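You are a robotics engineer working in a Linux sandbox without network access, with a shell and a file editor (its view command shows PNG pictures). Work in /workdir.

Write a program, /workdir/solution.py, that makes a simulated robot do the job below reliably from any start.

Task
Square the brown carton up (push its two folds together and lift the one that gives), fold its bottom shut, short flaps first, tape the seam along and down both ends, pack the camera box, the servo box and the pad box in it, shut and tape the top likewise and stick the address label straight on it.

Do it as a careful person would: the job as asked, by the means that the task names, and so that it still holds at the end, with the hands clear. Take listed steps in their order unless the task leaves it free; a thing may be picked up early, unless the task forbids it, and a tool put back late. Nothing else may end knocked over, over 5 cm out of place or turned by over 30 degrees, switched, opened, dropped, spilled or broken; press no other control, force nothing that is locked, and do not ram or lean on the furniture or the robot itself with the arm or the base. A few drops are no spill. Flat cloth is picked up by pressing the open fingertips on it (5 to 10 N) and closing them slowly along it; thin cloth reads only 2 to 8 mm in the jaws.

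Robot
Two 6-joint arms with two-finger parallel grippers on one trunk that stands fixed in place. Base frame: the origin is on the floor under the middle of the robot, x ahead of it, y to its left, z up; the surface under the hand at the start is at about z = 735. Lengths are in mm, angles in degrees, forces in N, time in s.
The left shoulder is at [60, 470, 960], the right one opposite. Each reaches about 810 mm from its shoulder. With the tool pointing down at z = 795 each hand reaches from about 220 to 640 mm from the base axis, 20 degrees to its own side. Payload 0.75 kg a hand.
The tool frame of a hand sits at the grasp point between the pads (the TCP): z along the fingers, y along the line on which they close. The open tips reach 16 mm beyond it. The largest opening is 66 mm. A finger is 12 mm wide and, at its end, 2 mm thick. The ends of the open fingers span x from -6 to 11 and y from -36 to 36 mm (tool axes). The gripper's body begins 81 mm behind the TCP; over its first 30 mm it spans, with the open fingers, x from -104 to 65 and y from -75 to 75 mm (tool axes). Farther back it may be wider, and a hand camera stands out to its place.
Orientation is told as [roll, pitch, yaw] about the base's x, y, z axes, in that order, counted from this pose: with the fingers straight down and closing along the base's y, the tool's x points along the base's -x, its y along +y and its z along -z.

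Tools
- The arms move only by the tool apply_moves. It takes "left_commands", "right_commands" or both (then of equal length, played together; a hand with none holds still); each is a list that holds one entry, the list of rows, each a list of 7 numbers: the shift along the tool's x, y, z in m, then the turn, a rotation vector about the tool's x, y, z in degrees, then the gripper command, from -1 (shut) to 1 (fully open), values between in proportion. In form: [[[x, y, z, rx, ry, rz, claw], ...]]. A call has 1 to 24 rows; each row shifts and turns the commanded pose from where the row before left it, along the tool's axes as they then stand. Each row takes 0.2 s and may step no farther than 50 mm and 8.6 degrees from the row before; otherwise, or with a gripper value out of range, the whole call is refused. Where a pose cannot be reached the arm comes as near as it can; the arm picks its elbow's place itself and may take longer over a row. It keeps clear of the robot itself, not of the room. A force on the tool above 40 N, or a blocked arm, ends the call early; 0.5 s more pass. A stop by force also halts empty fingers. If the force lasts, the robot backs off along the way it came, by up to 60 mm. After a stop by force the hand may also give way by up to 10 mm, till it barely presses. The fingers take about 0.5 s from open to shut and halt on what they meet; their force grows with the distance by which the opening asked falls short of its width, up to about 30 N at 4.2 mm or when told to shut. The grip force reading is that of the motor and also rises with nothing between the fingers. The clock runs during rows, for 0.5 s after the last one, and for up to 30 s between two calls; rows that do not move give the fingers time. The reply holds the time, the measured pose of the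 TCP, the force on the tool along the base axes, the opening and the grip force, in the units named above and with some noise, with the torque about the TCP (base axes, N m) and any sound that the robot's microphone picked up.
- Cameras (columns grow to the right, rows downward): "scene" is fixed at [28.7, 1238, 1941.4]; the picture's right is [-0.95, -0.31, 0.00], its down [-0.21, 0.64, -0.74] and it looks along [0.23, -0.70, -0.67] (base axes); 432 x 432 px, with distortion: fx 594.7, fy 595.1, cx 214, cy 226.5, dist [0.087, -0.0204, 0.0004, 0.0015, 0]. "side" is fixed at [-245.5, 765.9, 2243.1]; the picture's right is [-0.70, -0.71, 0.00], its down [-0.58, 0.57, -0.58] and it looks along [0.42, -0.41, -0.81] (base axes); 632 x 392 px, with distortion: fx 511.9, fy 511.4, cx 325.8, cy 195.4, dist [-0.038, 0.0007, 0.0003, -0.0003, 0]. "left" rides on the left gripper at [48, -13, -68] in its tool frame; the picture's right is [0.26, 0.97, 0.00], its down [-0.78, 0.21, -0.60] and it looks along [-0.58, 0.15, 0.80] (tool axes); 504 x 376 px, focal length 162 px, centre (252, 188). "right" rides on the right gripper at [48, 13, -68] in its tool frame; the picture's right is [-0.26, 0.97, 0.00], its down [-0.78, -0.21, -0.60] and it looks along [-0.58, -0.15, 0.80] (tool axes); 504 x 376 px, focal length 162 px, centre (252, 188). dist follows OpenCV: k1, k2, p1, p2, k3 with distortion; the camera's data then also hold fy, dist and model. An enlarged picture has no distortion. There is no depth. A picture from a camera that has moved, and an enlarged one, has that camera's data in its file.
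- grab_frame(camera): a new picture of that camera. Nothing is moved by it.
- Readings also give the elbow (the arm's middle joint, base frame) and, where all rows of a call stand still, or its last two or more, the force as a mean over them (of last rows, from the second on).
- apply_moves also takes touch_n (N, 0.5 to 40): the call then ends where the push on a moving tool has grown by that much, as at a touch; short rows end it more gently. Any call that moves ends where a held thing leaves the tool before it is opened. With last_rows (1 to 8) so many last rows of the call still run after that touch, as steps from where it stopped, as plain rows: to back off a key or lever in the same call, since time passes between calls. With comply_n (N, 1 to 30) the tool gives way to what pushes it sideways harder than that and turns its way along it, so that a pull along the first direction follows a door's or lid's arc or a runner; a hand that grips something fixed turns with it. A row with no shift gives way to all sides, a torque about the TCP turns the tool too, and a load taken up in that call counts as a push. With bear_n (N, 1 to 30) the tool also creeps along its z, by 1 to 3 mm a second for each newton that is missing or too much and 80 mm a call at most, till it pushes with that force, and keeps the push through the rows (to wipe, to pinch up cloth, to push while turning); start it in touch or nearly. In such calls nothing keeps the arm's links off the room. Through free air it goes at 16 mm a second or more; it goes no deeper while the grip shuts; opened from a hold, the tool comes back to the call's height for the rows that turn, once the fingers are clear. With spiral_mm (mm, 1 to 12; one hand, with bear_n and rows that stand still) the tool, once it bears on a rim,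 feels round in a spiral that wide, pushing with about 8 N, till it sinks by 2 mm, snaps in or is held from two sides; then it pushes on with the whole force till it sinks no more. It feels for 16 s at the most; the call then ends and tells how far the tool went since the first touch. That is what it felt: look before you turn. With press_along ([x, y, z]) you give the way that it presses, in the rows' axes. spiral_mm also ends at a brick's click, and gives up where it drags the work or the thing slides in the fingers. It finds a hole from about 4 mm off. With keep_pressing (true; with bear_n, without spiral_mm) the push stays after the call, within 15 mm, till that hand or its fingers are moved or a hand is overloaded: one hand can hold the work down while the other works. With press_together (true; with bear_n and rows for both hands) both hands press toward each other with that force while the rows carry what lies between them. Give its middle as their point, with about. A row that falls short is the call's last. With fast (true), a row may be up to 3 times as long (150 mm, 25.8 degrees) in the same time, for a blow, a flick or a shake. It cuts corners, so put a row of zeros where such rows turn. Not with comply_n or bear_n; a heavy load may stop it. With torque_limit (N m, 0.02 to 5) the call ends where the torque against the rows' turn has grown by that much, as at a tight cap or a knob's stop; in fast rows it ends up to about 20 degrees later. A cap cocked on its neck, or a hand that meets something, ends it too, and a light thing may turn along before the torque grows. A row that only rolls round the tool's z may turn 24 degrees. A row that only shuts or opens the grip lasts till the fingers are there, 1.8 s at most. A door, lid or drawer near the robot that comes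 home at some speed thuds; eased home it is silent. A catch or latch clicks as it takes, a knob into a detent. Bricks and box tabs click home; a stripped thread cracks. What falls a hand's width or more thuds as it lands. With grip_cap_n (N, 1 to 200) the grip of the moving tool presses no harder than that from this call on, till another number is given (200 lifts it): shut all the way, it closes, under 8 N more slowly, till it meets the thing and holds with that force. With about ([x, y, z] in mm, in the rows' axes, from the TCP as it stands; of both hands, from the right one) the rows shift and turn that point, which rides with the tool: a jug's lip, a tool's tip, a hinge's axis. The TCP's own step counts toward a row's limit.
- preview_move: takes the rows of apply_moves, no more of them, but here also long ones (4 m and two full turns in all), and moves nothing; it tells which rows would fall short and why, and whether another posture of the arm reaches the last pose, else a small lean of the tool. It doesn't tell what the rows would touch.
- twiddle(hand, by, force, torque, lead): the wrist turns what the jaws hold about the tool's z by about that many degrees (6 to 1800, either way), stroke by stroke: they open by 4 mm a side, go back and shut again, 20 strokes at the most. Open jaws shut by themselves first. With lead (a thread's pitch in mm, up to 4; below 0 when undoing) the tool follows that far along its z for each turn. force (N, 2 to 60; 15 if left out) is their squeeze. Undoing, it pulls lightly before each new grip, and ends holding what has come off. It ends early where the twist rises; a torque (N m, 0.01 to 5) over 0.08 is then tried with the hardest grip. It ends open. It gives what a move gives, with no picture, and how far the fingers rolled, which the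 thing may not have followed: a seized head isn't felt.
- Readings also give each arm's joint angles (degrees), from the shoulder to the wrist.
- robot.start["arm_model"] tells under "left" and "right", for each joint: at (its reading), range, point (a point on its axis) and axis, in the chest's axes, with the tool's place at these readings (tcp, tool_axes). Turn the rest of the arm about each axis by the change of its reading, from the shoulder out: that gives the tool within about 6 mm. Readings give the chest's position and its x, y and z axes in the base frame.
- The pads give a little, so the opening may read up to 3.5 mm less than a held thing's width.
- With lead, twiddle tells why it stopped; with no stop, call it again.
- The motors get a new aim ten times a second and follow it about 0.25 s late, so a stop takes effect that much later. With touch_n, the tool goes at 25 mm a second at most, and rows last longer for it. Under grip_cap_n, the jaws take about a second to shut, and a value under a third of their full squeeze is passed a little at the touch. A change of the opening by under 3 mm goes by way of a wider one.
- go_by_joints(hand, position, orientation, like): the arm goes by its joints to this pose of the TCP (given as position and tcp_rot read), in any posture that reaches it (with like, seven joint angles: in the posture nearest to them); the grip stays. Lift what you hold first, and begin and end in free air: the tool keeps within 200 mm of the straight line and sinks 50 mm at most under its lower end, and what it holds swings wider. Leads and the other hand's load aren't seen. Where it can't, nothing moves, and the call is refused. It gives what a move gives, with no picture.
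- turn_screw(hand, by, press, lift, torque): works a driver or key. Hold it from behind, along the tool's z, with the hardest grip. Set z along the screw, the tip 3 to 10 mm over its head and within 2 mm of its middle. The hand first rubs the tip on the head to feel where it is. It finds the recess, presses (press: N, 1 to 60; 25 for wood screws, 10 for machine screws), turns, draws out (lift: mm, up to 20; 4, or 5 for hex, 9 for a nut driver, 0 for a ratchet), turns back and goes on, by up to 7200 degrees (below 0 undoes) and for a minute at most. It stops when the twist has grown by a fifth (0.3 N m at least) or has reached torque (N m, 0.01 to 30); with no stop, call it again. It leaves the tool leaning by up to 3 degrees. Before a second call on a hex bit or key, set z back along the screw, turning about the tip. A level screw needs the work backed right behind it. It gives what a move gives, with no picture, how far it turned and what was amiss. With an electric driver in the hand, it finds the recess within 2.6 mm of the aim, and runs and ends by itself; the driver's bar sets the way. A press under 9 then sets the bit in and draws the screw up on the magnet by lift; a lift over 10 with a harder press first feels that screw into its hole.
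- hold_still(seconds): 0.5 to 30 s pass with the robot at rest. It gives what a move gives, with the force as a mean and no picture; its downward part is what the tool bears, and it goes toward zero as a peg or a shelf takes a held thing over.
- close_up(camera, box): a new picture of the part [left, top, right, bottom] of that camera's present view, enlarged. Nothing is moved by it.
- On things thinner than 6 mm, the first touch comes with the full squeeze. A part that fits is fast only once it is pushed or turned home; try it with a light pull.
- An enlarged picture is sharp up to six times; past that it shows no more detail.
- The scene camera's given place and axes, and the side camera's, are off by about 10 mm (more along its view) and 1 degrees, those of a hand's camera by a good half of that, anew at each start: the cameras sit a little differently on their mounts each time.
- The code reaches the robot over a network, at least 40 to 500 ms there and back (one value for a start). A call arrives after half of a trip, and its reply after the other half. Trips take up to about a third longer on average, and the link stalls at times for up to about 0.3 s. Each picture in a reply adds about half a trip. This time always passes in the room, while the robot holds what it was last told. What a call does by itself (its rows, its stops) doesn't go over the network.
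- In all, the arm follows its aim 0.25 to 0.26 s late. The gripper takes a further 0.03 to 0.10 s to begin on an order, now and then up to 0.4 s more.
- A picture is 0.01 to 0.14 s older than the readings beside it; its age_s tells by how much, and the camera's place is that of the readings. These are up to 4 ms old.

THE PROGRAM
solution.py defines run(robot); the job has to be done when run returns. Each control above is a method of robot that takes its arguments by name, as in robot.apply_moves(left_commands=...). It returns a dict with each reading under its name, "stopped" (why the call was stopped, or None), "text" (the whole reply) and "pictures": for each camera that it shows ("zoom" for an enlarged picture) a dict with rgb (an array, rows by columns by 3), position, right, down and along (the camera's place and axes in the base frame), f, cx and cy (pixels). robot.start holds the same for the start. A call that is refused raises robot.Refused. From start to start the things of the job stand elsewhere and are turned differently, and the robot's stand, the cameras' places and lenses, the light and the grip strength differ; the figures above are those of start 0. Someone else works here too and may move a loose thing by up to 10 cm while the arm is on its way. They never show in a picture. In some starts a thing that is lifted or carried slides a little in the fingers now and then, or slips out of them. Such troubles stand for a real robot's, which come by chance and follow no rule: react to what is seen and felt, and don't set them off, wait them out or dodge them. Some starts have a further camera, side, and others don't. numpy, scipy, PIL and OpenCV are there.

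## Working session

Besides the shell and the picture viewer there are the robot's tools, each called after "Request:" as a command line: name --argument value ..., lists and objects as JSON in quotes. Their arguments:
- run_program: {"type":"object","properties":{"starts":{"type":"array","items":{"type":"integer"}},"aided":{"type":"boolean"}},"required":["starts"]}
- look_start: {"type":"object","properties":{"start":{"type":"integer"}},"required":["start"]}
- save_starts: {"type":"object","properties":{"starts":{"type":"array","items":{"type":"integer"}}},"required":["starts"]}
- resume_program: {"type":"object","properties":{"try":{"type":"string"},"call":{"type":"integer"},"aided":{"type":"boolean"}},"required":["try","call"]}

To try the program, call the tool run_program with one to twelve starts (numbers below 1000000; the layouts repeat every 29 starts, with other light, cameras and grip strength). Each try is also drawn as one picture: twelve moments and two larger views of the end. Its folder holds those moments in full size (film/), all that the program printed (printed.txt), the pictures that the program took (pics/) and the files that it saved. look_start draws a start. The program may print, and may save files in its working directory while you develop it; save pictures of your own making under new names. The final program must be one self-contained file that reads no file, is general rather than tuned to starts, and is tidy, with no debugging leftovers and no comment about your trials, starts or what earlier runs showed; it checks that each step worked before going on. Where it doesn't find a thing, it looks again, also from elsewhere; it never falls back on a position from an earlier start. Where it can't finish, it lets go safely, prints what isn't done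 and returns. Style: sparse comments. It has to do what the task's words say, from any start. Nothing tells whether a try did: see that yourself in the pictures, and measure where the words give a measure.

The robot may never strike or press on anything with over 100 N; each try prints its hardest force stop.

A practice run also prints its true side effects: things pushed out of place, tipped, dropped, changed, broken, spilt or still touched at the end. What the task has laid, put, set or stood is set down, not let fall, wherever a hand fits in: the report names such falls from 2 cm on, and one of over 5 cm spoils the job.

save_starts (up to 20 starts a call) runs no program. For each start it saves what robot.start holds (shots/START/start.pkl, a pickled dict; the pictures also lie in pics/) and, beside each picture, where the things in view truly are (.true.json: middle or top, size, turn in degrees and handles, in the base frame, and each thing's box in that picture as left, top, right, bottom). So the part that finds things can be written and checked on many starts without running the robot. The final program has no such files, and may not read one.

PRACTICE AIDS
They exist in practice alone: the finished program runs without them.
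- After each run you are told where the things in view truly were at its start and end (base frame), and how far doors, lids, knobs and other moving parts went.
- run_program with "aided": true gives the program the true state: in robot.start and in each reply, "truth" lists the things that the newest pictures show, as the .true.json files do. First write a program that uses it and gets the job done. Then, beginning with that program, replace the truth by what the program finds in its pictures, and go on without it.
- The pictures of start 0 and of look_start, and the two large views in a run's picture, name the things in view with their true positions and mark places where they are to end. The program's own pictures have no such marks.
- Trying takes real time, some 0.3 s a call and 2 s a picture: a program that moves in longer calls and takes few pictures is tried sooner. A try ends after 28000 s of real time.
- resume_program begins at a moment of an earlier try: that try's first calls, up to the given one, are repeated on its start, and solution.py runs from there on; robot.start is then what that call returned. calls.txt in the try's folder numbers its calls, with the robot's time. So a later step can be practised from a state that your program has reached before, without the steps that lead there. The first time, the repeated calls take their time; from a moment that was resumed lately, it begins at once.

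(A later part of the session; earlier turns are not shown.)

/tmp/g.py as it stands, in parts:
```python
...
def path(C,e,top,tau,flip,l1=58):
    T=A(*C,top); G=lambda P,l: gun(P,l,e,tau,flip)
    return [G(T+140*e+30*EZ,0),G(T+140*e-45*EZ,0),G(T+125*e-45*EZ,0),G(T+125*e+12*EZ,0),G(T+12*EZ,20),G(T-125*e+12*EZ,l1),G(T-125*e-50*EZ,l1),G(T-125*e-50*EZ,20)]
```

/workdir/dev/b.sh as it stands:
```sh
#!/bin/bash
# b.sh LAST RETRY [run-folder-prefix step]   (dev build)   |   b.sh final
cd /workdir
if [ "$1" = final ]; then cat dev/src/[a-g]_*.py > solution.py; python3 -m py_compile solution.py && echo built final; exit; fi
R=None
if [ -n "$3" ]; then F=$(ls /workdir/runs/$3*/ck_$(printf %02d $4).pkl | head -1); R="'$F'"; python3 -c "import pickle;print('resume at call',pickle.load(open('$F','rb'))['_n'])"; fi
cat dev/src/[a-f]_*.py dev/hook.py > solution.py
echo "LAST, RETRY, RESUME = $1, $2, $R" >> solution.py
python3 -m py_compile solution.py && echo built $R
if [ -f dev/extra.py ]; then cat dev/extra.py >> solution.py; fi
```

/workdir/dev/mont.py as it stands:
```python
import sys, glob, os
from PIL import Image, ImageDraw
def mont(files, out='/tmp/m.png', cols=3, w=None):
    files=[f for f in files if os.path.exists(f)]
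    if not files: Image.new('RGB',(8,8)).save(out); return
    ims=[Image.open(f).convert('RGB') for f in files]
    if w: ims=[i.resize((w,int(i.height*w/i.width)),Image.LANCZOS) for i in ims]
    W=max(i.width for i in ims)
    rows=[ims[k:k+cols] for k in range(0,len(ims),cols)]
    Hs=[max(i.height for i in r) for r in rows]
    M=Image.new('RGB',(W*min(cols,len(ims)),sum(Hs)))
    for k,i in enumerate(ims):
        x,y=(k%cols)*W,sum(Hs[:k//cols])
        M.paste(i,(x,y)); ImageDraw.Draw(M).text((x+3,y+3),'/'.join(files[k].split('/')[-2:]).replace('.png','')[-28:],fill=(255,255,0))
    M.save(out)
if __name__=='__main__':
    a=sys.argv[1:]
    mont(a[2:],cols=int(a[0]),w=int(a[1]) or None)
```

View /tmp/m.png

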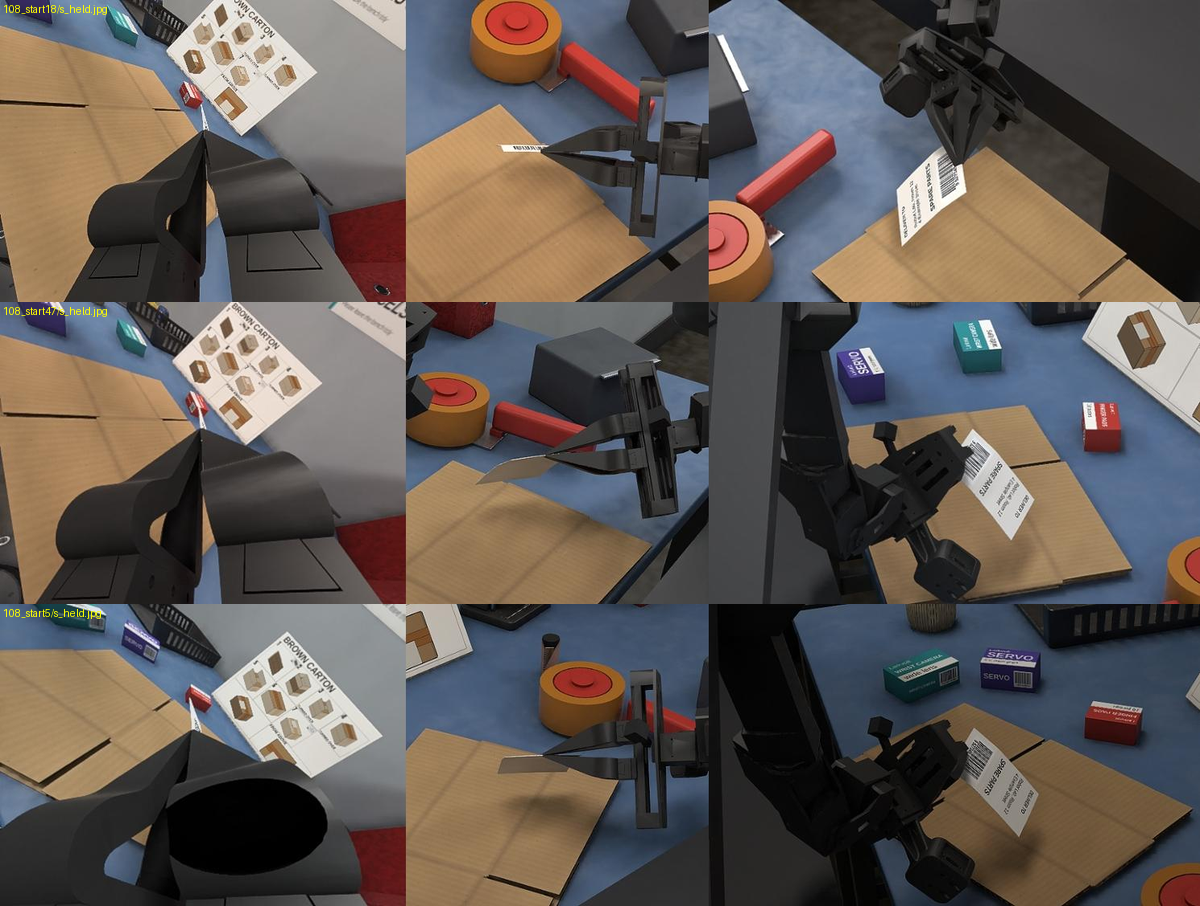

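```bash
cd /workdir; dev/b.sh final; cp -r dev/src dev/src_bak_1905; awk 'length>120 {print FILENAME": "FNR}' solution.py; head -30 solution.py; grep -n "open(\|pickle\|truth" solution.py
```

```text
built final
"""Makes up a carton, packs three boxes in it, tapes it shut and labels it. Units: mm, degrees, N."""
import re
from contextlib import suppress
from itertools import accumulate, compress, product
from typing import Callable, NamedTuple

import cv2
import numpy as np
from scipy import ndimage
from scipy.spatial.transform import Rotation

LEFT, RIGHT = 'left', 'right'
SIDE = {LEFT: 1, RIGHT: -1}
OTHER = {LEFT: RIGHT, RIGHT: LEFT}
EX, EY, EZ = np.eye(3)
ZERO = np.zeros(3)
TABLE = 735.0
norm = np.linalg.norm


class Trouble(Exception):
    """A step did not go as planned."""


class Refusal(Trouble):
    """The robot turned a call down, and nothing moved."""


# ---------------------------------------------------------------- geometry
```

Request:
run_program --starts '[19,20,21,22,23]'

```text
start 19: the program ran to its end; ended at 885 s after 670 calls; force stops 0; side effects: none; picture: runs/109_start19/film.png
truly, at the start (base frame, mm): brown carton middle [485.0, 75.0, 737.0], turned -90.0 degrees; camera box middle [444.0, 256.0, 752.0], turned -41.0 degrees; brown carton inside top [440.0, 75.0, 813.0], turned -90.0 degrees; servo box middle [398.0, 371.0, 755.0], turned 128.0 degrees; pad box middle [620.0, 265.0, 751.0], turned 98.0 degrees; address label middle [453.0, -435.0, 810.0], turned -90.0 degrees; brown carton left bottom flap middle [400.0, 110.0, 743.0], turned to 0.0 degrees (shut 90.0, open 0.0); brown carton left wall middle [485.0, 110.0, 743.0], turned to 2.0 degrees (shut 90.0, open 0.0); ball of twine middle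 [485.0, 520.0, 770.0], turned -90.0 degrees; brown carton back bottom flap middle [396.0, -75.0, 746.0], turned to 0.0 degrees (shut 90.0, open 0.0); brown carton right bottom flap middle [400.0, -110.0, 739.0], turned to -0.0 degrees (shut 90.0, open 0.0); brown carton front bottom flap middle [396.0, 75.0, 737.0], turned to 0.0 degrees (shut 90.0, open 0.0); brown carton left top flap middle [570.0, 110.0, 743.0], turned to 0.0 degrees (shut 90.0, open 0.0); brown carton back wall middle [485.0, -75.0, 746.0], turned to 178.0 degrees (shut 90.0, open 0.0); brown carton front top flap middle [574.0, 75.0, 737.0], turned to 0.0 degrees (shut 90.0, open 0.0); brown carton right wall middle [485.0, -110.0, 739.0], turned to 2.0 degrees (shut 90.0, open 0.0)
truly, at the end (base frame, mm): brown carton middle [335.0, -72.0, 787.0], turned 143.0 degrees; camera box middle [413.0, -22.0, 759.0], turned -128.0 degrees; brown carton inside top [381.0, -10.0, 743.0], turned 143.0 degrees; servo box middle [333.0, -21.0, 762.0], turned 52.0 degrees; pad box middle [383.0, 39.0, 757.0], turned -126.0 degrees; address label middle [453.0, -435.0, 810.0], turned -90.0 degrees; brown carton front top flap middle [353.0, -48.0, 862.0], turned to 51.0 degrees (shut 90.0, open 0.0); label feeder middle [486.0, -435.0, 772.0], turned -90.0 degrees; brown carton right top flap middle [321.0, 35.0, 836.0], turned to 87.5 degrees (shut 90.0, open 0.0); brown carton back top flap middle [408.0, 28.0, 862.0], turned to 51.7 degrees (shut 90.0, open 0.0); brown carton left top flap middle [439.0, -54.0, 836.0], turned to 87.5 degrees (shut 90.0, open 0.0); brown carton right wall middle [291.0, 57.0, 787.0], turned to 89.4 degrees (shut 90.0, open 0.0); ball of twine middle [485.0, 520.0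, 770.0], turned -90.0 degrees; brown carton left wall middle [470.0, -76.0, 787.0], turned to 89.4 degrees (shut 90.0, open 0.0); brown carton back wall middle [426.0, 52.0, 787.0], turned to 90.6 degrees (shut 90.0, open 0.0); brown carton front bottom flap middle [358.0, -41.0, 737.0], turned to 90.0 degrees (shut 90.0, open 0.0)
truly, parts that move: brown carton left bottom flap turns from 90 (shut) to 0 (open) degrees: 0 at the start, 0 to 142.5 on the way, 89.7 at the end; brown carton left wall turns from 90 (shut) to 0 (open) degrees: 2 at the start, 2 to 133.5 on the way, 89.4 at the end; brown carton back bottom flap turns from 90 (shut) to 0 (open) degrees: 0 at the start, -1 to 90.3 on the way, 90 at the end; brown carton right bottom flap turns from 90 (shut) to 0 (open) degrees: -0 at the start, -0 to 142.8 on the way, 89.7 at the end; brown carton front bottom flap turns from 90 (shut) to 0 (open) degrees: 0 at the start, 0 to 90.3 on the way, 90 at the end; brown carton left top flap turns from 90 (shut) to 0 (open) degrees: 0 at the start, 0 to 138.9 on the way, 87.5 at the end; brown carton back wall turns from 90 (shut) to 0 (open) degrees: 178 at the start, 46.5 to 178 on the way, 90.6 at the end; brown carton front top flap turns from 90 (shut) to 0 (open) degrees: 0 at the start, -88.8 to 89.3 on the way, 51 at the end
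Trying the step again, as the tape gun has slipped out of the fingers.
Trying the step again, as the tape gun does not stay put.
Stopped, as the tape gun does not stay put. Not done: tape the top; stick the label on.

start 20: the program ran to its end; ended at 948 s after 652 calls; force stops 0; side effects: none; picture: runs/109_start20/film.png
truly, at the start (base frame, mm): brown carton middle [411.0, 100.0, 737.0], turned -96.0 degrees; camera box middle [444.0, 385.0, 752.0], turned -54.0 degrees; brown carton inside top [367.0, 105.0, 813.0], turned -96.0 degrees; servo box middle [569.0, 287.0, 755.0], turned 40.0 degrees; pad box middle [347.0, 333.0, 751.0], turned 80.0 degrees; address label middle [449.0, -489.0, 810.0], turned -58.0 degrees; brown carton back bottom flap middle [306.0, -39.0, 746.0], turned to 0.0 degrees (shut 90.0, open 0.0); ball of twine middle [435.0, 520.0, 770.0], turned -90.0 degrees; brown carton back wall middle [395.0, -49.0, 746.0], turned to 178.0 degrees (shut 90.0, open 0.0); brown carton left wall middle [415.0, 135.0, 743.0], turned to 2.0 degrees (shut 90.0, open 0.0); brown carton left bottom flap middle [331.0, 144.0, 743.0], turned to 0.0 degrees (shut 90.0, open 0.0); brown carton front bottom flap middle [323.0, 110.0, 737.0], turned to 0.0 degrees (shut 90.0, open 0.0); brown carton back top flap middle [483.0, -59.0, 746.0], turned to 0.0 degrees (shut 90.0, open 0.0); brown carton left top flap middle [500.0, 126.0, 743.0], turned to 0.0 degrees (shut 90.0, open 0.0); brown carton front top flap middle [500.0, 90.0, 737.0], turned to 0.0 degrees (shut 90.0, open 0.0); red tape gun middle [491.0, -259.0, 764.0], turned 1.0 degrees
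truly, at the end (base frame, mm): brown carton middle [341.0, -76.0, 787.0], turned 144.0 degrees; camera box middle [419.0, -20.0, 759.0], turned -125.0 degrees; brown carton inside top [385.0, -14.0, 743.0], turned 144.0 degrees; servo box middle [341.0, -25.0, 761.0], turned -125.0 degrees; pad box middle [385.0, 38.0, 757.0], turned 56.0 degrees; address label middle [367.0, -36.0, 840.0], turned -125.0 degrees; red tape gun middle [491.0, -259.0, 764.0], turned 1.0 degrees; label feeder middle [477.0, -471.0, 772.0], turned -58.0 degrees; brown carton front top flap middle [363.0, -45.0, 838.0], turned to 90.3 degrees (shut 90.0, open 0.0); ball of twine middle [435.0, 520.0, 770.0], turned -90.0 degrees; brown carton right top flap middle [325.0, 31.0, 834.0], turned to 90.0 degrees (shut 90.0, open 0.0); brown carton left top flap middle [443.0, -56.0, 834.0], turned to 90.0 degrees (shut 90.0, open 0.0); brown carton right wall middle [293.0, 52.0, 787.0], turned to 88.6 degrees (shut 90.0, open 0.0); brown carton back top flap middle [405.0, 20.0, 838.0], turned to 90.2 degrees (shut 90.0, open 0.0); brown carton left wall middle [475.0, -78.0, 787.0], turned to 88.6 degrees (shut 90.0, open 0.0); brown carton back wall middle [427.0, 51.0, 787.0], turned to 91.4 degrees (shut 90.0, open 0.0)
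truly, parts that move: brown carton back bottom flap turns from 90 (shut) to 0 (open) degrees: 0 at the start, -1.7 to 90.3 on the way, 90 at the end; brown carton back wall turns from 90 (shut) to 0 (open) degrees: 178 at the start, 45 to 178 on the way, 91.4 at the end; brown carton left wall turns from 90 (shut) to 0 (open) degrees: 2 at the start, 2 to 135 on the way, 88.6 at the end; brown carton left bottom flap turns from 90 (shut) to 0 (open) degrees: 0 at the start, 0 to 143 on the way, 89.7 at the end; brown carton front bottom flap turns from 90 (shut) to 0 (open) degrees: 0 at the start, 0 to 90.3 on the way, 90 at the end; brown carton back top flap turns from 90 (shut) to 0 (open) degrees: 0 at the start, -82.8 to 90.3 on the way, 90.2 at the end; brown carton left top flap turns from 90 (shut) to 0 (open) degrees: 0 at the start, 0 to 144.5 on the way, 90 at the end; brown carton front top flap turns from 90 (shut) to 0 (open) degrees: 0 at the start, -88.1 to 90.3 on the way, 90.3 at the end
The carton is packed, taped and labelled.

start 21: the program ran to its end; ended at 1087 s after 742 calls; force stops 0; side effects: none; picture: runs/109_start21/film.png
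truly, at the start (base frame, mm): brown carton middle [491.0, 220.0, 737.0], turned -88.0 degrees; camera box middle [502.0, 437.0, 752.0], turned -179.0 degrees; brown carton inside top [446.0, 218.0, 813.0], turned -88.0 degrees; servo box middle [340.0, 501.0, 755.0], turned -40.0 degrees; pad box middle [622.0, 373.0, 751.0], turned 161.0 degrees; address label middle [403.0, -335.0, 810.0], turned -90.0 degrees; brown carton back bottom flap middle [407.0, 67.0, 746.0], turned to 0.0 degrees (shut 90.0, open 0.0); brown carton right bottom flap middle [412.0, 32.0, 739.0], turned to -0.0 degrees (shut 90.0, open 0.0); ball of twine middle [435.0, 620.0, 770.0], turned -90.0 degrees; brown carton back wall middle [496.0, 70.0, 746.0], turned to 178.0 degrees (shut 90.0, open 0.0); brown carton right wall middle [497.0, 34.0, 739.0], turned to 2.0 degrees (shut 90.0, open 0.0); red tape gun middle [444.0, -186.0, 764.0], turned 2.0 degrees; brown carton left bottom flap middle [405.0, 252.0, 743.0], turned to 0.0 degrees (shut 90.0, open 0.0); brown carton front bottom flap middle [402.0, 217.0, 737.0], turned to 0.0 degrees (shut 90.0, open 0.0); brown carton left wall middle [489.0, 255.0, 743.0], turned to 2.0 degrees (shut 90.0, open 0.0); brown carton right top flap middle [582.0, 37.0, 739.0], turned to -0.0 degrees (shut 90.0, open 0.0)
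truly, at the end (base frame, mm): brown carton middle [339.0, -60.0, 787.0], turned 147.0 degrees; camera box middle [411.0, -2.0, 758.0], turned -124.0 degrees; brown carton inside top [381.0, 4.0, 743.0], turned 147.0 degrees; servo box middle [334.0, -10.0, 761.0], turned -123.0 degrees; pad box middle [378.0, 55.0, 757.0], turned -123.0 degrees; address label middle [361.0, -19.0, 840.0], turned -123.0 degrees; label feeder middle [436.0, -335.0, 772.0], turned -90.0 degrees; red tape gun middle [426.0, -194.0, 764.0], turned 2.0 degrees; brown carton right top flap middle [318.0, 46.0, 834.0], turned to 89.9 degrees (shut 90.0, open 0.0); brown carton back top flap middle [399.0, 38.0, 838.0], turned to 90.2 degrees (shut 90.0, open 0.0); brown carton front top flap middle [360.0, -28.0, 838.0], turned to 90.2 degrees (shut 90.0, open 0.0); brown carton right wall middle [286.0, 66.0, 787.0], turned to 88.5 degrees (shut 90.0, open 0.0); brown carton back wall middle [420.0, 70.0, 787.0], turned to 91.5 degrees (shut 90.0, open 0.0); brown carton left top flap middle [440.0, -36.0, 834.0], turned to 89.9 degrees (shut 90.0, open 0.0); brown carton left wall middle [473.0, -56.0, 787.0], turned to 88.5 degrees (shut 90.0, open 0.0); brown carton right bottom flap middle [318.0, 46.0, 740.0], turned to 89.7 degrees (shut 90.0, open 0.0)
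truly, parts that move: brown carton back bottom flap turns from 90 (shut) to 0 (open) degrees: 0 at the start, -2.2 to 90.3 on the way, 90 at the end; brown carton right bottom flap turns from 90 (shut) to 0 (open) degrees: -0 at the start, -0 to 143.1 on the way, 89.7 at the end; brown carton back wall turns from 90 (shut) to 0 (open) degrees: 178 at the start, 45 to 178 on the way, 91.5 at the end; brown carton right wall turns from 90 (shut) to 0 (open) degrees: 2 at the start, 2 to 135 on the way, 88.5 at the end; brown carton left bottom flap turns from 90 (shut) to 0 (open) degrees: 0 at the start, 0 to 143.1 on the way, 89.7 at the end; brown carton front bottom flap turns from 90 (shut) to 0 (open) degrees: 0 at the start, 0 to 90.3 on the way, 90 at the end; brown carton left wall turns from 90 (shut) to 0 (open) degrees: 2 at the start, 2 to 135 on the way, 88.5 at the end; brown carton right top flap turns from 90 (shut) to 0 (open) degrees: -0 at the start, -0.1 to 142.6 on the way, 89.9 at the end
The carton is packed, taped and labelled.

start 22: the program ran to its end; ended at 1217 s after 747 calls; force stops 0; side effects: none; picture: runs/109_start22/film.png
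truly, at the start (base frame, mm): camera box middle [687.0, 358.0, 752.0], turned -124.0 degrees; brown carton inside top [397.0, 138.0, 813.0], turned -83.0 degrees; servo box middle [549.0, 335.0, 755.0], turned -107.0 degrees; pad box middle [631.0, 232.0, 751.0], turned 144.0 degrees; address label middle [447.0, -392.0, 810.0], turned -88.0 degrees; brown carton left wall middle [437.0, 178.0, 743.0], turned to 2.0 degrees (shut 90.0, open 0.0); brown carton back bottom flap middle [371.0, -16.0, 746.0], turned to 0.0 degrees (shut 90.0, open 0.0); brown carton left top flap middle [522.0, 188.0, 743.0], turned to 0.0 degrees (shut 90.0, open 0.0); brown carton right bottom flap middle [379.0, -51.0, 739.0], turned to -0.0 degrees (shut 90.0, open 0.0); brown carton left bottom flap middle [353.0, 168.0, 743.0], turned to 0.0 degrees (shut 90.0, open 0.0); brown carton front top flap middle [530.0, 153.0, 737.0], turned to 0.0 degrees (shut 90.0, open 0.0); brown carton back wall middle [459.0, -6.0, 746.0], turned to 178.0 degrees (shut 90.0, open 0.0); brown carton front bottom flap middle [353.0, 132.0, 737.0], turned to 0.0 degrees (shut 90.0, open 0.0); brown carton right wall middle [463.0, -41.0, 739.0], turned to 2.0 degrees (shut 90.0, open 0.0); ball of twine middle [485.0, 570.0, 770.0], turned -90.0 degrees; brown carton back top flap middle [547.0, 4.0, 746.0], turned to 0.0 degrees (shut 90.0, open 0.0)
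truly, at the end (base frame, mm): brown carton middle [338.0, -84.0, 787.0], turned 147.0 degrees; camera box middle [413.0, -22.0, 759.0], turned -122.0 degrees; brown carton inside top [380.0, -19.0, 743.0], turned 147.0 degrees; servo box middle [334.0, -34.0, 761.0], turned -123.0 degrees; pad box middle [377.0, 32.0, 757.0], turned 58.0 degrees; address label middle [365.0, -46.0, 840.0], turned -123.0 degrees; label feeder middle [480.0, -391.0, 772.0], turned -88.0 degrees; brown carton front top flap middle [359.0, -52.0, 838.0], turned to 90.2 degrees (shut 90.0, open 0.0); brown carton left top flap middle [440.0, -59.0, 834.0], turned to 89.9 degrees (shut 90.0, open 0.0); red tape gun middle [497.0, -219.0, 764.0], turned 9.0 degrees; brown carton right top flap middle [317.0, 22.0, 834.0], turned to 89.9 degrees (shut 90.0, open 0.0); brown carton back top flap middle [398.0, 15.0, 838.0], turned to 90.2 degrees (shut 90.0, open 0.0); brown carton right wall middle [285.0, 43.0, 787.0], turned to 88.8 degrees (shut 90.0, open 0.0); brown carton left wall middle [472.0, -79.0, 787.0], turned to 88.8 degrees (shut 90.0, open 0.0); brown carton back wall middle [419.0, 47.0, 787.0], turned to 91.2 degrees (shut 90.0, open 0.0); ball of twine middle [485.0, 570.0, 770.0], turned -90.0 degrees
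truly, parts that move: brown carton left wall turns from 90 (shut) to 0 (open) degrees: 2 at the start, 2 to 135 on the way, 88.8 at the end; brown carton back bottom flap turns from 90 (shut) to 0 (open) degrees: 0 at the start, -1.7 to 90.3 on the way, 90 at the end; brown carton left top flap turns from 90 (shut) to 0 (open) degrees: 0 at the start, 0 to 144.5 on the way, 89.9 at the end; brown carton right bottom flap turns from 90 (shut) to 0 (open) degrees: -0 at the start, -0 to 143 on the way, 89.7 at the end; brown carton left bottom flap turns from 90 (shut) to 0 (open) degrees: 0 at the start, 0 to 142.8 on the way, 89.7 at the end; brown carton front top flap turns from 90 (shut) to 0 (open) degrees: 0 at the start, -86.1 to 90.3 on the way, 90.2 at the end; brown carton back wall turns from 90 (shut) to 0 (open) degrees: 178 at the start, 45 to 178 on the way, 91.2 at the end; brown carton front bottom flap turns from 90 (shut) to 0 (open) degrees: 0 at the start, 0 to 90.3 on the way, 90 at the end
The carton is packed, taped and labelled.

start 23: the program ran to its end; ended at 849 s after 635 calls; force stops 0; side effects: none; picture: runs/109_start23/film.png
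truly, at the start (base frame, mm): brown carton middle [397.0, 222.0, 737.0], turned -80.0 degrees; camera box middle [572.0, 284.0, 752.0], turned -74.0 degrees; brown carton inside top [353.0, 214.0, 813.0], turned -80.0 degrees; servo box middle [384.0, 491.0, 755.0], turned 76.0 degrees; pad box middle [681.0, 379.0, 751.0], turned 173.0 degrees; address label middle [539.0, -349.0, 810.0], turned -127.0 degrees; brown carton back bottom flap middle [334.0, 59.0, 746.0], turned to 0.0 degrees (shut 90.0, open 0.0); brown carton back wall middle [422.0, 74.0, 746.0], turned to 178.0 degrees (shut 90.0, open 0.0); brown carton front bottom flap middle [309.0, 207.0, 737.0], turned to 0.0 degrees (shut 90.0, open 0.0); brown carton left bottom flap middle [307.0, 242.0, 743.0], turned to 0.0 degrees (shut 90.0, open 0.0); brown carton back top flap middle [510.0, 89.0, 746.0], turned to 0.0 degrees (shut 90.0, open 0.0); brown carton left wall middle [391.0, 257.0, 743.0], turned to 2.0 degrees (shut 90.0, open 0.0); red tape gun middle [493.0, -156.0, 764.0], turned -6.0 degrees; brown carton front top flap middle [484.0, 237.0, 737.0], turned to 0.0 degrees (shut 90.0, open 0.0); brown carton left top flap middle [475.0, 271.0, 743.0], turned to 0.0 degrees (shut 90.0, open 0.0); ball of twine middle [485.0, 620.0, 770.0], turned -90.0 degrees
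truly, at the end (base frame, mm): brown carton middle [332.0, -78.0, 787.0], turned 146.0 degrees; camera box middle [407.0, -26.0, 759.0], turned -127.0 degrees; brown carton inside top [375.0, -14.0, 743.0], turned 146.0 degrees; servo box middle [335.0, -31.0, 761.0], turned 55.0 degrees; pad box middle [384.0, 30.0, 756.0], turned -126.0 degrees; address label middle [539.0, -349.0, 810.0], turned -127.0 degrees; brown carton front top flap middle [349.0, -53.0, 862.0], turned to 50.8 degrees (shut 90.0, open 0.0); brown carton back top flap middle [399.0, 26.0, 862.0], turned to 50.7 degrees (shut 90.0, open 0.0); brown carton right top flap middle [313.0, 28.0, 836.0], turned to 87.8 degrees (shut 90.0, open 0.0); brown carton left top flap middle [435.0, -55.0, 836.0], turned to 87.8 degrees (shut 90.0, open 0.0); label feeder middle [565.0, -369.0, 772.0], turned -127.0 degrees; brown carton right wall middle [281.0, 49.0, 787.0], turned to 89.0 degrees (shut 90.0, open 0.0); brown carton back wall middle [416.0, 51.0, 787.0], turned to 91.0 degrees (shut 90.0, open 0.0); brown carton left wall middle [467.0, -76.0, 787.0], turned to 89.0 degrees (shut 90.0, open 0.0); brown carton front bottom flap middle [353.0, -46.0, 737.0], turned to 90.0 degrees (shut 90.0, open 0.0); brown carton left bottom flap middle [435.0, -55.0, 740.0], turned to 89.7 degrees (shut 90.0, open 0.0)
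truly, parts that move: brown carton back bottom flap turns from 90 (shut) to 0 (open) degrees: 0 at the start, -1.4 to 90.3 on the way, 90 at the end; brown carton back wall turns from 90 (shut) to 0 (open) degrees: 178 at the start, 45 to 178 on the way, 91 at the end; brown carton front bottom flap turns from 90 (shut) to 0 (open) degrees: 0 at the start, 0 to 90.3 on the way, 90 at the end; brown carton left bottom flap turns from 90 (shut) to 0 (open) degrees: 0 at the start, 0 to 143 on the way, 89.7 at the end; brown carton back top flap turns from 90 (shut) to 0 (open) degrees: 0 at the start, -85.6 to 89.2 on the way, 50.7 at the end; brown carton left wall turns from 90 (shut) to 0 (open) degrees: 2 at the start, 2 to 135 on the way, 89 at the end; brown carton front top flap turns from 90 (shut) to 0 (open) degrees: 0 at the start, -87.1 to 88.9 on the way, 50.8 at the end; brown carton left top flap turns from 90 (shut) to 0 (open) degrees: 0 at the start, 0 to 144.2 on the way, 87.8 at the end
Trying the step again, as the tape gun has slipped out of the fingers.
Trying the step again, as the tape gun does not stay put.
Stopped, as the tape gun does not stay put. Not done: tape the top; stick the label on.
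```

```bash
cd /workdir; ls runs/109_start19 runs/109_start19/film; tail -130 runs/109_start19/calls.txt | cut -c1-170 | head -70; ls runs/109_start19/pics | tail -60 | tr '\n' ' '
```

```text
runs/109_start19:
calls.txt
film
film.png
pics
printed.txt
solution.py

runs/109_start19/film:
00_0s.png
01_36s.png
02_71s.png
03_103s.png
04_147s.png
05_209s.png
06_295s.png
07_410s.png
08_568s.png
09_666s.png
10_784s.png
11_885s.png
540 729.9 s grab_frame
541 730.0 s close_up
542 730.1 s close_up
543 732.9 s apply_moves
544 735.9 s apply_moves
545 738.1 s apply_moves
546 740.3 s apply_moves
547 743.3 s apply_moves
548 745.5 s apply_moves
549 748.1 s apply_moves
550 750.1 s apply_moves
551 763.7 s hold_still
552 766.1 s apply_moves
553 767.8 s go_by_joints
554 769.4 s go_by_joints
555 771.6 s apply_moves
556 774.1 s go_by_joints
557 775.9 s apply_moves
558 776.0 s grab_frame
559 776.1 s grab_frame
560 776.2 s close_up
561 776.3 s close_up
562 778.7 s apply_moves
563 780.5 s go_by_joints
564 782.3 s apply_moves
565 783.9 s go_by_joints
566 785.5 s go_by_joints
567 785.6 s grab_frame
568 785.7 s grab_frame
569 785.8 s close_up
570 786.0 s close_up
571 788.1 s apply_moves
572 793.5 s apply_moves
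573 799.1 s hold_still
574 801.0 s apply_moves
575 802.7 s go_by_joints
576 804.9 s apply_moves
577 806.0 s go_by_joints
578 807.5 s go_by_joints
579 809.1 s go_by_joints
580 810.1 s go_by_joints
581 811.9 s apply_moves
582 812.0 s grab_frame
583 812.1 s grab_frame
584 812.2 s close_up
585 812.4 s close_up
586 812.9 s grab_frame
587 813.0 s grab_frame
588 813.1 s close_up
589 813.3 s close_up
590 815.3 s apply_moves
591 817.0 s go_by_joints
592 818.8 s go_by_joints
593 818.8 s grab_frame
594 819.0 s close_up
595 819.1 s close_up
596 820.6 s apply_moves
597 821.8 s apply_moves
598 823.4 s apply_moves
599 825.4 s apply_moves
600 830.8 s apply_moves
601 832.7 s apply_moves
602 833.5 s apply_moves
603 835.1 s apply_moves
604 836.1 s go_by_joints
605 838.1 s go_by_joints
606 840.0 s go_by_joints
607 842.1 s apply_moves
608 842.2 s grab_frame
609 842.4 s grab_frame
678_zoom.json 678_zoom.png 682_right.json 682_right.png 683_zoom.json 683_zoom.png 684_zoom.json 684_zoom.png 685_right.json 685_right.png 686_zoom.json 686_zoom.png 687_zoom.json 687_zoom.png 688_right.json 688_right.png 689_zoom.json 689_zoom.png 690_zoom.json 690_zoom.png 696_left.json 696_left.png 697_right.json 697_right.png 698_zoom.json 698_zoom.png 699_zoom.json 699_zoom.png 700_left.json 700_left.png 702_right.json 702_right.png 703_zoom.json 703_zoom.png 704_zoom.json 704_zoom.png 708_right.json 708_right.png 709_zoom.json 709_zoom.png 710_zoom.json 710_zoom.png 711_right.json 711_right.png 712_zoom.json 712_zoom.png 713_zoom.json 713_zoom.png 714_right.json 714_right.png 715_zoom.json 715_zoom.png 716_zoom.json 716_zoom.png 717_right.json 717_right.png 718_zoom.json 718_zoom.png 719_zoom.json 719_zoom.png 
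```

View /workdir/runs/109_start19/film.png

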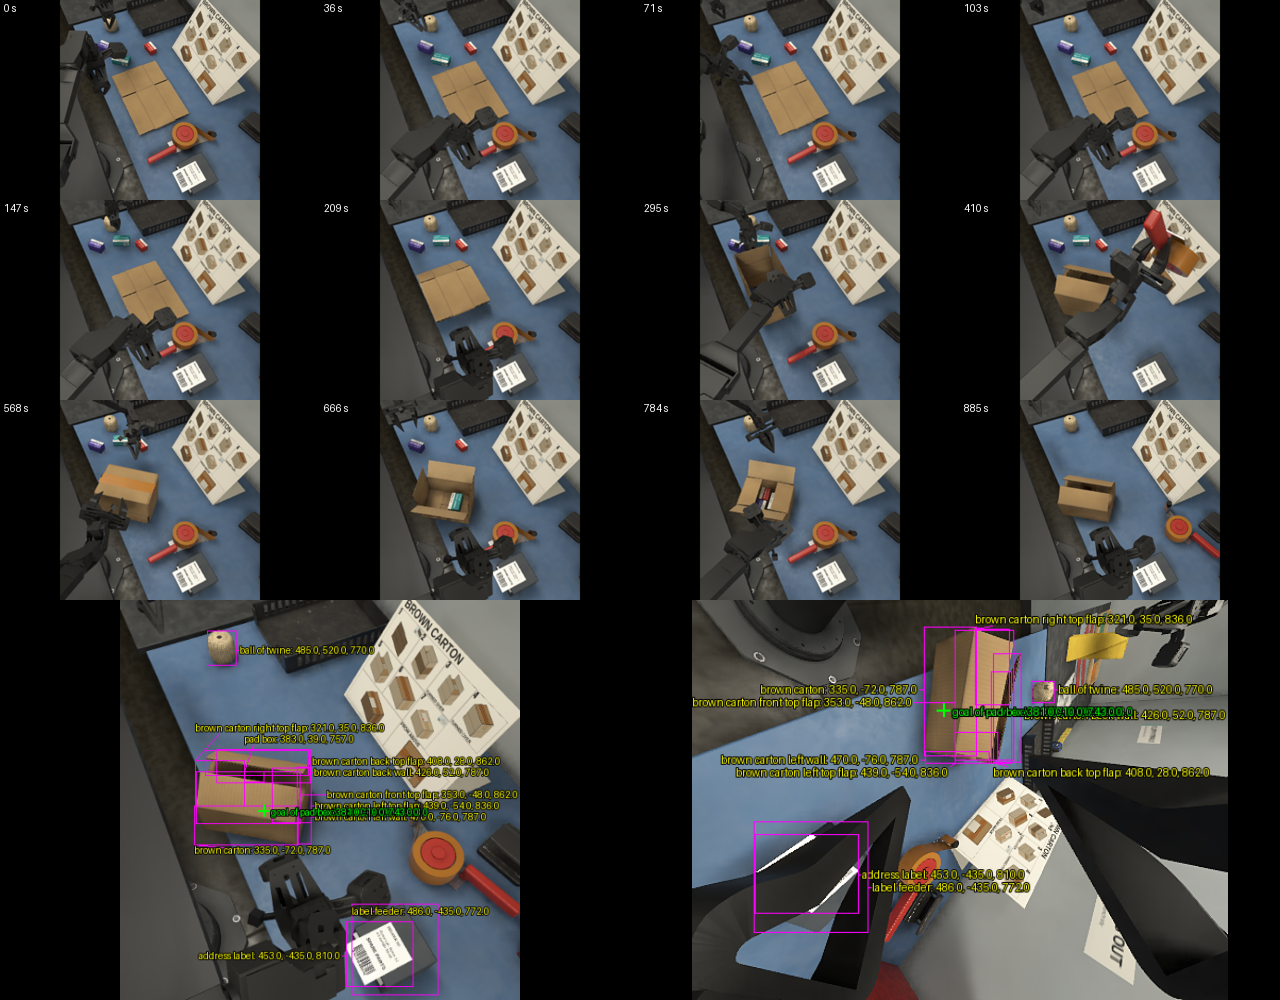

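View /workdir/runs/109_start23/film.png

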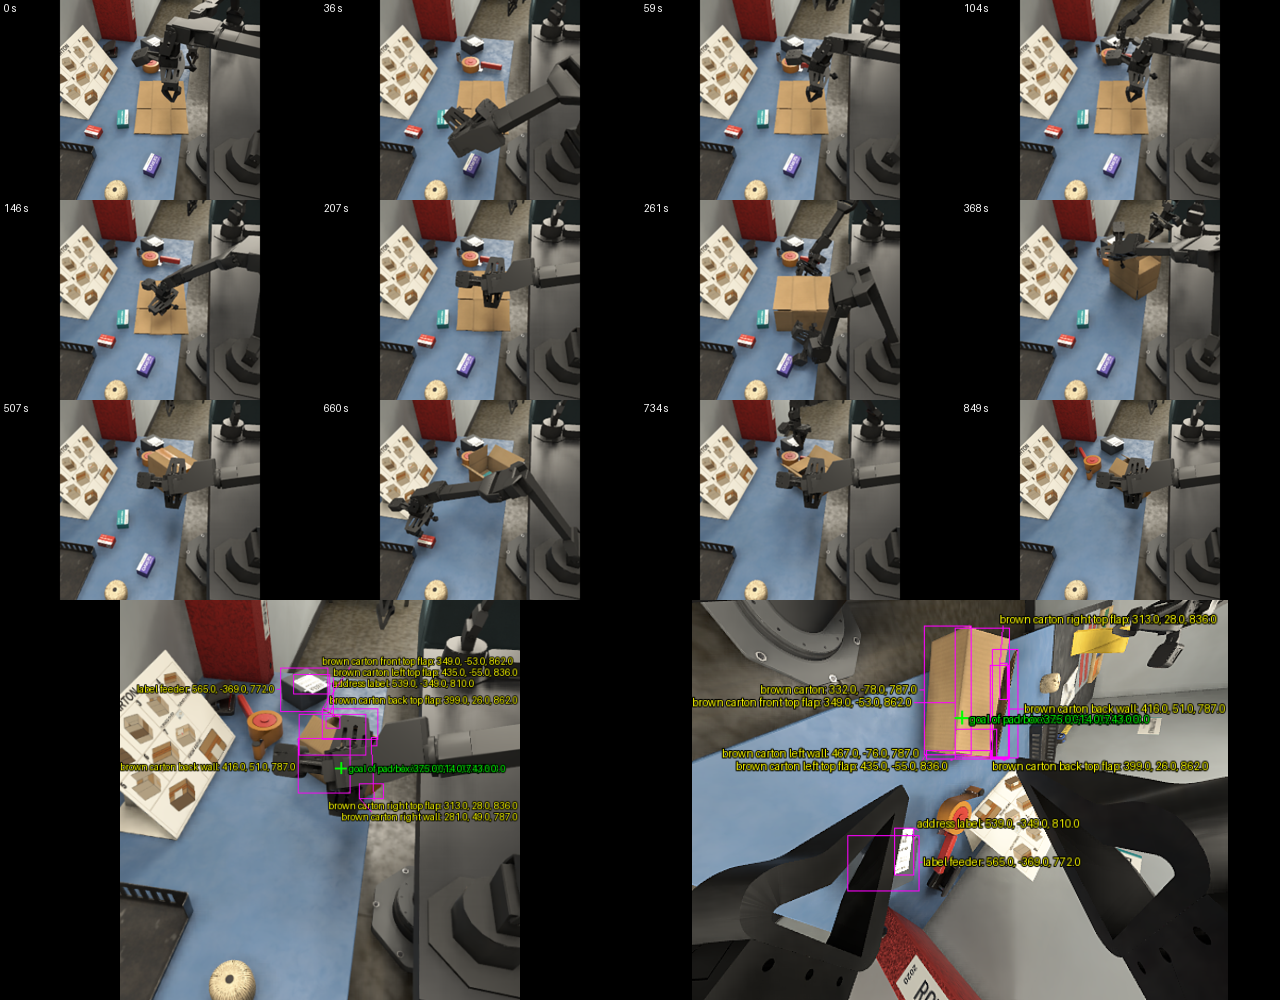

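```bash
cd /workdir; cat > /tmp/pp.py <<'E'
import sys,glob,os
def pics(run):
    calls=[l.split() for l in open(run+'/calls.txt') if l[0].isdigit()]
    ns=[int(c[0]) for c in calls if c[3] in('grab_frame','close_up')]
    fs=[f for f in sorted(glob.glob(run+'/pics/*.png'),key=lambda f:int(os.path.basename(f).split('_')[0])) if not os.path.basename(f).startswith('000')]
    return dict(zip(ns,fs)),len(ns),len(fs)
if __name__=='__main__':
    P,a,b=pics(sys.argv[1]); print(a,b,file=sys.stderr)
    print(' '.join(P[int(k)] for k in sys.argv[2:]))
E
tail -75 runs/109_start23/calls.txt | awk '{printf "%s:%s:%s ", $1,$2,substr($4,1,2)}'; echo; tail -65 runs/109_start19/calls.txt | awk '{printf "%s:%s:%s ", $1,$2,substr($4,1,2)}'; echo; head -5 runs/109_start19/calls.txt; python3 /tmp/pp.py runs/109_start19 593 594 595 608 609; W=200 dev/L 106_start36 0 18 a | grep -B12 -A12 -m1 "slipped"
```

```text
561:781.9:cl 562:783.4:ap 563:784.6:ap 564:786.2:ap 565:788.2:ap 566:793.6:ap 567:795.5:ap 568:796.6:ap 569:798.2:ap 570:799.2:go 571:801.2:go 572:803.1:go 573:804.9:ap 574:805.0:gr 575:805.1:gr 576:805.3:cl 577:805.4:cl 578:806.4:gr 579:806.5:gr 580:806.7:cl 581:806.8:cl 582:808.9:ap 583:810.5:go 584:812.2:go 585:812.3:gr 586:812.4:cl 587:812.5:cl 588:812.7:gr 589:812.9:cl 590:813.0:cl 591:816.8:go 592:818.6:go 593:820.4:go 594:820.5:gr 595:820.6:cl 596:820.7:cl 597:820.9:gr 598:821.0:cl 599:821.2:cl 600:821.3:gr 601:821.5:cl 602:821.6:cl 603:823.3:ap 604:824.3:go 605:826.1:ap 606:828.6:go 607:830.2:ap 608:830.3:gr 609:830.4:gr 610:830.6:cl 611:830.7:cl 612:831.8:gr 613:831.9:gr 614:832.0:cl 615:832.2:cl 616:834.2:ap 617:836.1:go 618:838.0:go 619:838.1:gr 620:838.2:cl 621:838.3:cl 622:838.5:gr 623:838.6:cl 624:838.8:cl 625:839.0:gr 626:839.1:cl 627:839.3:cl 628:839.5:gr 629:839.6:cl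 630:839.8:cl 631:841.4:ap 632:842.5:go 633:844.3:ap 634:846.7:go 635:848.5:ap 
605:838.1:go 606:840.0:go 607:842.1:ap 608:842.2:gr 609:842.4:gr 610:842.5:cl 611:842.6:cl 612:843.6:gr 613:843.7:gr 614:843.8:cl 615:843.9:cl 616:846.0:ap 617:847.8:go 618:849.5:go 619:849.6:gr 620:849.7:cl 621:849.8:cl 622:850.0:gr 623:850.1:cl 624:850.2:cl 625:854.2:go 626:856.1:go 627:857.9:go 628:858.0:gr 629:858.1:cl 630:858.2:cl 631:858.4:gr 632:858.5:cl 633:858.6:cl 634:858.8:gr 635:858.9:cl 636:859.1:cl 637:860.7:ap 638:861.8:go 639:863.6:ap 640:866.0:go 641:867.5:ap 642:867.6:gr 643:867.8:gr 644:867.9:cl 645:868.0:cl 646:868.8:gr 647:868.9:gr 648:869.1:cl 649:869.2:cl 650:871.2:ap 651:873.2:go 652:875.0:go 653:875.1:gr 654:875.2:cl 655:875.3:cl 656:875.5:gr 657:875.6:cl 658:875.7:cl 659:875.9:gr 660:876.0:cl 661:876.1:cl 662:876.3:gr 663:876.5:cl 664:876.6:cl 665:878.3:ap 666:879.3:go 667:881.1:ap 668:883.5:go 669:885.1:ap 
1 1.4 s go_by_joints
2 3.1 s go_by_joints
3 3.2 s grab_frame
4 3.3 s grab_frame
5 3.5 s close_up
runs/109_start19/pics/646_right.png runs/109_start19/pics/647_zoom.png runs/109_start19/pics/648_zoom.png runs/109_start19/pics/662_left.png runs/109_start19/pics/663_right.png269 269
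```

```bash
cd /workdir; python3 dev/mont.py 4 1600 $(python3 /tmp/pp.py runs/109_start19 593 594 595 609 619 620 621 622) $(python3 /tmp/pp.py runs/109_start23 559 560 561 575 585 586 587 594); W=200 dev/L 106_start36 | grep -E "TROUBLE|STOP|=====" | head -30
```

```text
===== 0 survey the bench, call 0, 0s, cpu 0
===== 1 make room for the carton, call 83, 87s, cpu 10
===== 2 lay the carton ready, call 83, 87s, cpu 10
===== 3 square the carton, call 127, 147s, cpu 13
===== 4 stand it bottom up, call 180, 238s, cpu 15
===== 5 fold the short bottom flaps, call 205, 270s, cpu 16
===== 6 move it beside the gun, call 231, 323s, cpu 17
===== 7 fold the long bottom flaps, call 248, 346s, cpu 18
===== 8 tape the bottom, call 270, 378s, cpu 18
===== 9 turn it upright, call 358, 527s, cpu 22
===== 10 line it up, call 388, 569s, cpu 23
===== 11 open the top, call 388, 569s, cpu 23
===== 12 pack the camera box, call 412, 606s, cpu 23
===== 13 pack the servo box, call 435, 636s, cpu 24
===== 14 pack the pad box, call 459, 666s, cpu 24
===== 15 fold the short top flaps, call 483, 698s, cpu 25
===== 16 fold the long top flaps, call 511, 756s, cpu 26
===== 17 tape the top, call 535, 793s, cpu 26
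  . 549 808s a  r [ 470 -262  938] e[  3.3   3.1 -11. ] r2.6 F[1 0 2] o0.0  STOP stopped in row 7 (right hand): the held thing left the tool; the commanded pose is now the measured one 
   TROUBLE stopped in row 7 (right hand): the held thing left the tool; the commanded pose is now the measured one ['tape:1893', 'take_gun:1799', 'go:750']
===== 18 stick the label on, call 648, 965s, cpu 31
===== END call 721, 1089s269 269
261 261
```

View /tmp/m.png

```text
read_image /tmp/m.png failed: ret.returncode=1, ret.stderr=b'convert: the picture is 6400x6400 pixels; each side may be at most 4096\n'
```

```bash
cd /workdir; python3 dev/mont.py 4 400 $(python3 /tmp/pp.py runs/109_start19 593 594 595 609 619 620 621 622) $(python3 /tmp/pp.py runs/109_start23 559 560 561 575 585 586 587 594); W=200 dev/L 106_start36 17 17 a | head -50
```

```text
## 106_start36/log.txt
===== 17 tape the top, call 535, 793s, cpu 26
     fit [382.5 -12.  -36.1  91.9  53.1  87.9  52.9  89.2] [76 85 16 38]
     fit [382.5 -12.  -36.1  91.9  52.8  87.9  52.9  88.6] [77 86 16 38]
     fit [382.1 -12.  -36.1  92.1  73.7  90.   77.8  90. ] [75 60 19 41]
   locate (382 -12 -36.1) [53.1 87.9 52.9 89.2] TRUE (386 -13 -36) z787 bT=52 fT=51 lT=88 lW=89 rT=88
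  . 540 798s a  r [ 330 -320 1040] e[ 0.6 -0.7 -2.3] r0.2 F[0 0 0] o39.9   
  . 541 799s g  r [ 400 -307  948] e[ 0.7  0.4 -0.3] r0.1 F[-4 -1 -1] o39.9   
  . 542 801s g  r [ 471 -262  848] e[-0.1 -0.  -0.8] r0.3 F[-4 -2 -1] o39.9   
     fit [ 502.4 -240.9    7.6] [75 22 61]
   find tape gun (502 -241 7.6) TRUE [507.0, -238.0, 764.0] 8.0 tilt 0
  . 546 803s a  r [ 470 -262  788] e[-1.3 -1.  -1.5] r0.4 F[2 0 2] o39.9   
  . 547 805s a  r [ 470 -262  758] e[-3.7 -1.1 -2.6] r0.8 F[-2 -2  0] o39.9   
  . 548 806s a  r [ 470 -262  758] e[-3.5 -1.1 -2.9] r0.8 F[-4 -3  4] o21.8   
  . 549 808s a  r [ 470 -262  938] e[  3.3   3.1 -11. ] r2.6 F[1 0 2] o0.0  STOP stopped in row 7 (right hand): the held thing left the tool; the commanded pose is now the measured one 
   TROUBLE stopped in row 7 (right hand): the held thing left the tool; the commanded pose is now the measured one ['tape:1893', 'take_gun:1799', 'go:750']
  . 550 809s a  r [ 473 -259  927] e[ 1.8  0.5 10.6] r1.2 F[ 0  0 -2] o0.0   
  . 551 811s a  l [ 326  340 1102] e[-0.4 -1.1  6.2] r0.8 F[ 0 -1 -1] o65.9   
  . 552 812s g  l [ 330  320 1040] e[-0.5 -0.   0.6] r0.3 F[0 1 2] o65.9   
  . 553 814s g  r [ 396 -305  983] e[-0.5  0.1  0.8] r0.3 F[3 2 0] o0.0   
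  . 554 816s g  r [ 330 -320 1040] e[-0.6 -0.1  1.5] r0.2 F[4 2 0] o0.0   
  . 555 818s a  r [ 330 -320 1040] e[-1.6  0.2  1.1] r0.4 F[2 0 0] o66.1   
     fit [382.7 -12.2 -36.1  91.8  51.4  88.   52.8  89.9] [73 90 18 37]
     fit [382.  -11.8 -36.1  92.1   0.   -1.5  -2.    1.5] [46 51 18 33]
     fit [382.1 -12.2 -36.1  92.   14.5  86.2  10.5  86.5] [44 54 18 33]
     fit [382.5 -12.  -36.1  91.9  51.4  88.1  52.8  88.7] [72 90 16 37]
     fit [381.9 -12.3 -36.1  92.1  77.8  90.   79.8  90. ] [78 62 19 40]
     fit [381.7 -11.4 -36.1  92.4 -48.    3.9 -37.9   1.5] [39 48 14 28]
   locate (383 -12 -36.1) [51.4 88.  52.8 89.9] TRUE (386 -13 -36) z787 bT=52 fB=90 fT=51 lB=90 lT=88 lW=89 rT=88
     fit [382.7 -11.9 -36.1  91.7  51.5  87.9  52.9  90.6] [77 88 18 37]
     fit [382.7 -12.  -36.2  91.7  51.5  87.9  52.9  88.7] [76 88 18 37]
     fit [381.8 -11.9 -36.1  92.1  77.9  90.   79.7  90. ] [76 63 17 40]
   locate (383 -12 -36.1) [51.5 87.9 52.9 90.6] TRUE (386 -13 -36) z787 bT=52 fT=51 lT=88 lW=89 rT=88
  . 564 822s a  r [ 330 -320 1040] e[-1.9 -0.   1.4] r0.4 F[2 0 0] o40.3   
  . 565 824s g  r [ 400 -307  947] e[ 0.1  0.1 -0. ] r0.2 F[-4 -2  0] o40.3   
  . 566 826s g  r [ 470 -262  848] e[-0.4 -0.2 -0.3] r0.2 F[-4 -3  1] o40.3   
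     fit [ 497.9 -253.4    5.9] [88 21 74]
   find tape gun (498 -253 5.9) TRUE [501.0, -251.0, 764.0] 6.0 tilt 0
  . 570 828s g  r [ 465 -273  848] e[ 1.3 -0.5  1.3] r0.4 F[ 5  2 -2] o40.3   
     fit [ 496.7 -253.8    5.8] [79 20 64]
   find tape gun (497 -254 5.8) TRUE [501.0, -251.0, 764.0] 6.0 tilt 0
  . 574 830s a  r [ 464 -274  788] e[ 2.  -1.1 -0.8] r0.2 F[2 1 2] o40.3   
  . 575 831s a  r [ 464 -274  758] e[-1.8 -2.4 -1.6] r0.3 F[1 1 2] o40.3   
  . 576 833s a  r [ 464 -274  758] e[-2.4 -2.2 -2.7] r0.5 F[2 0 5] o21.9   
  . 577 835s a  r [ 464 -274  938] e[-0.6 -0.4  1. ] r0.6 F[ 0 -1 -6] o22.0   
  . 578 840s a  r [ 552 -239 1142] e[-0.5  2.9 -4.4] r0.5 F[-4 -2 -6] o21.9   
  . 579 843s a  r [ 550 -127 1086] e[-1.2  2.6 -4.9] r0.6 F[-4 -1 -4] o21.9   
     fit [  8.2  -1.4 -17.1   1.1] [81]
     fit [  8.1  -1.5 -17.2   1.1] [78]
     fit [ 4.8 -1.   5.9  0.9] [15]269 269
261 261
```

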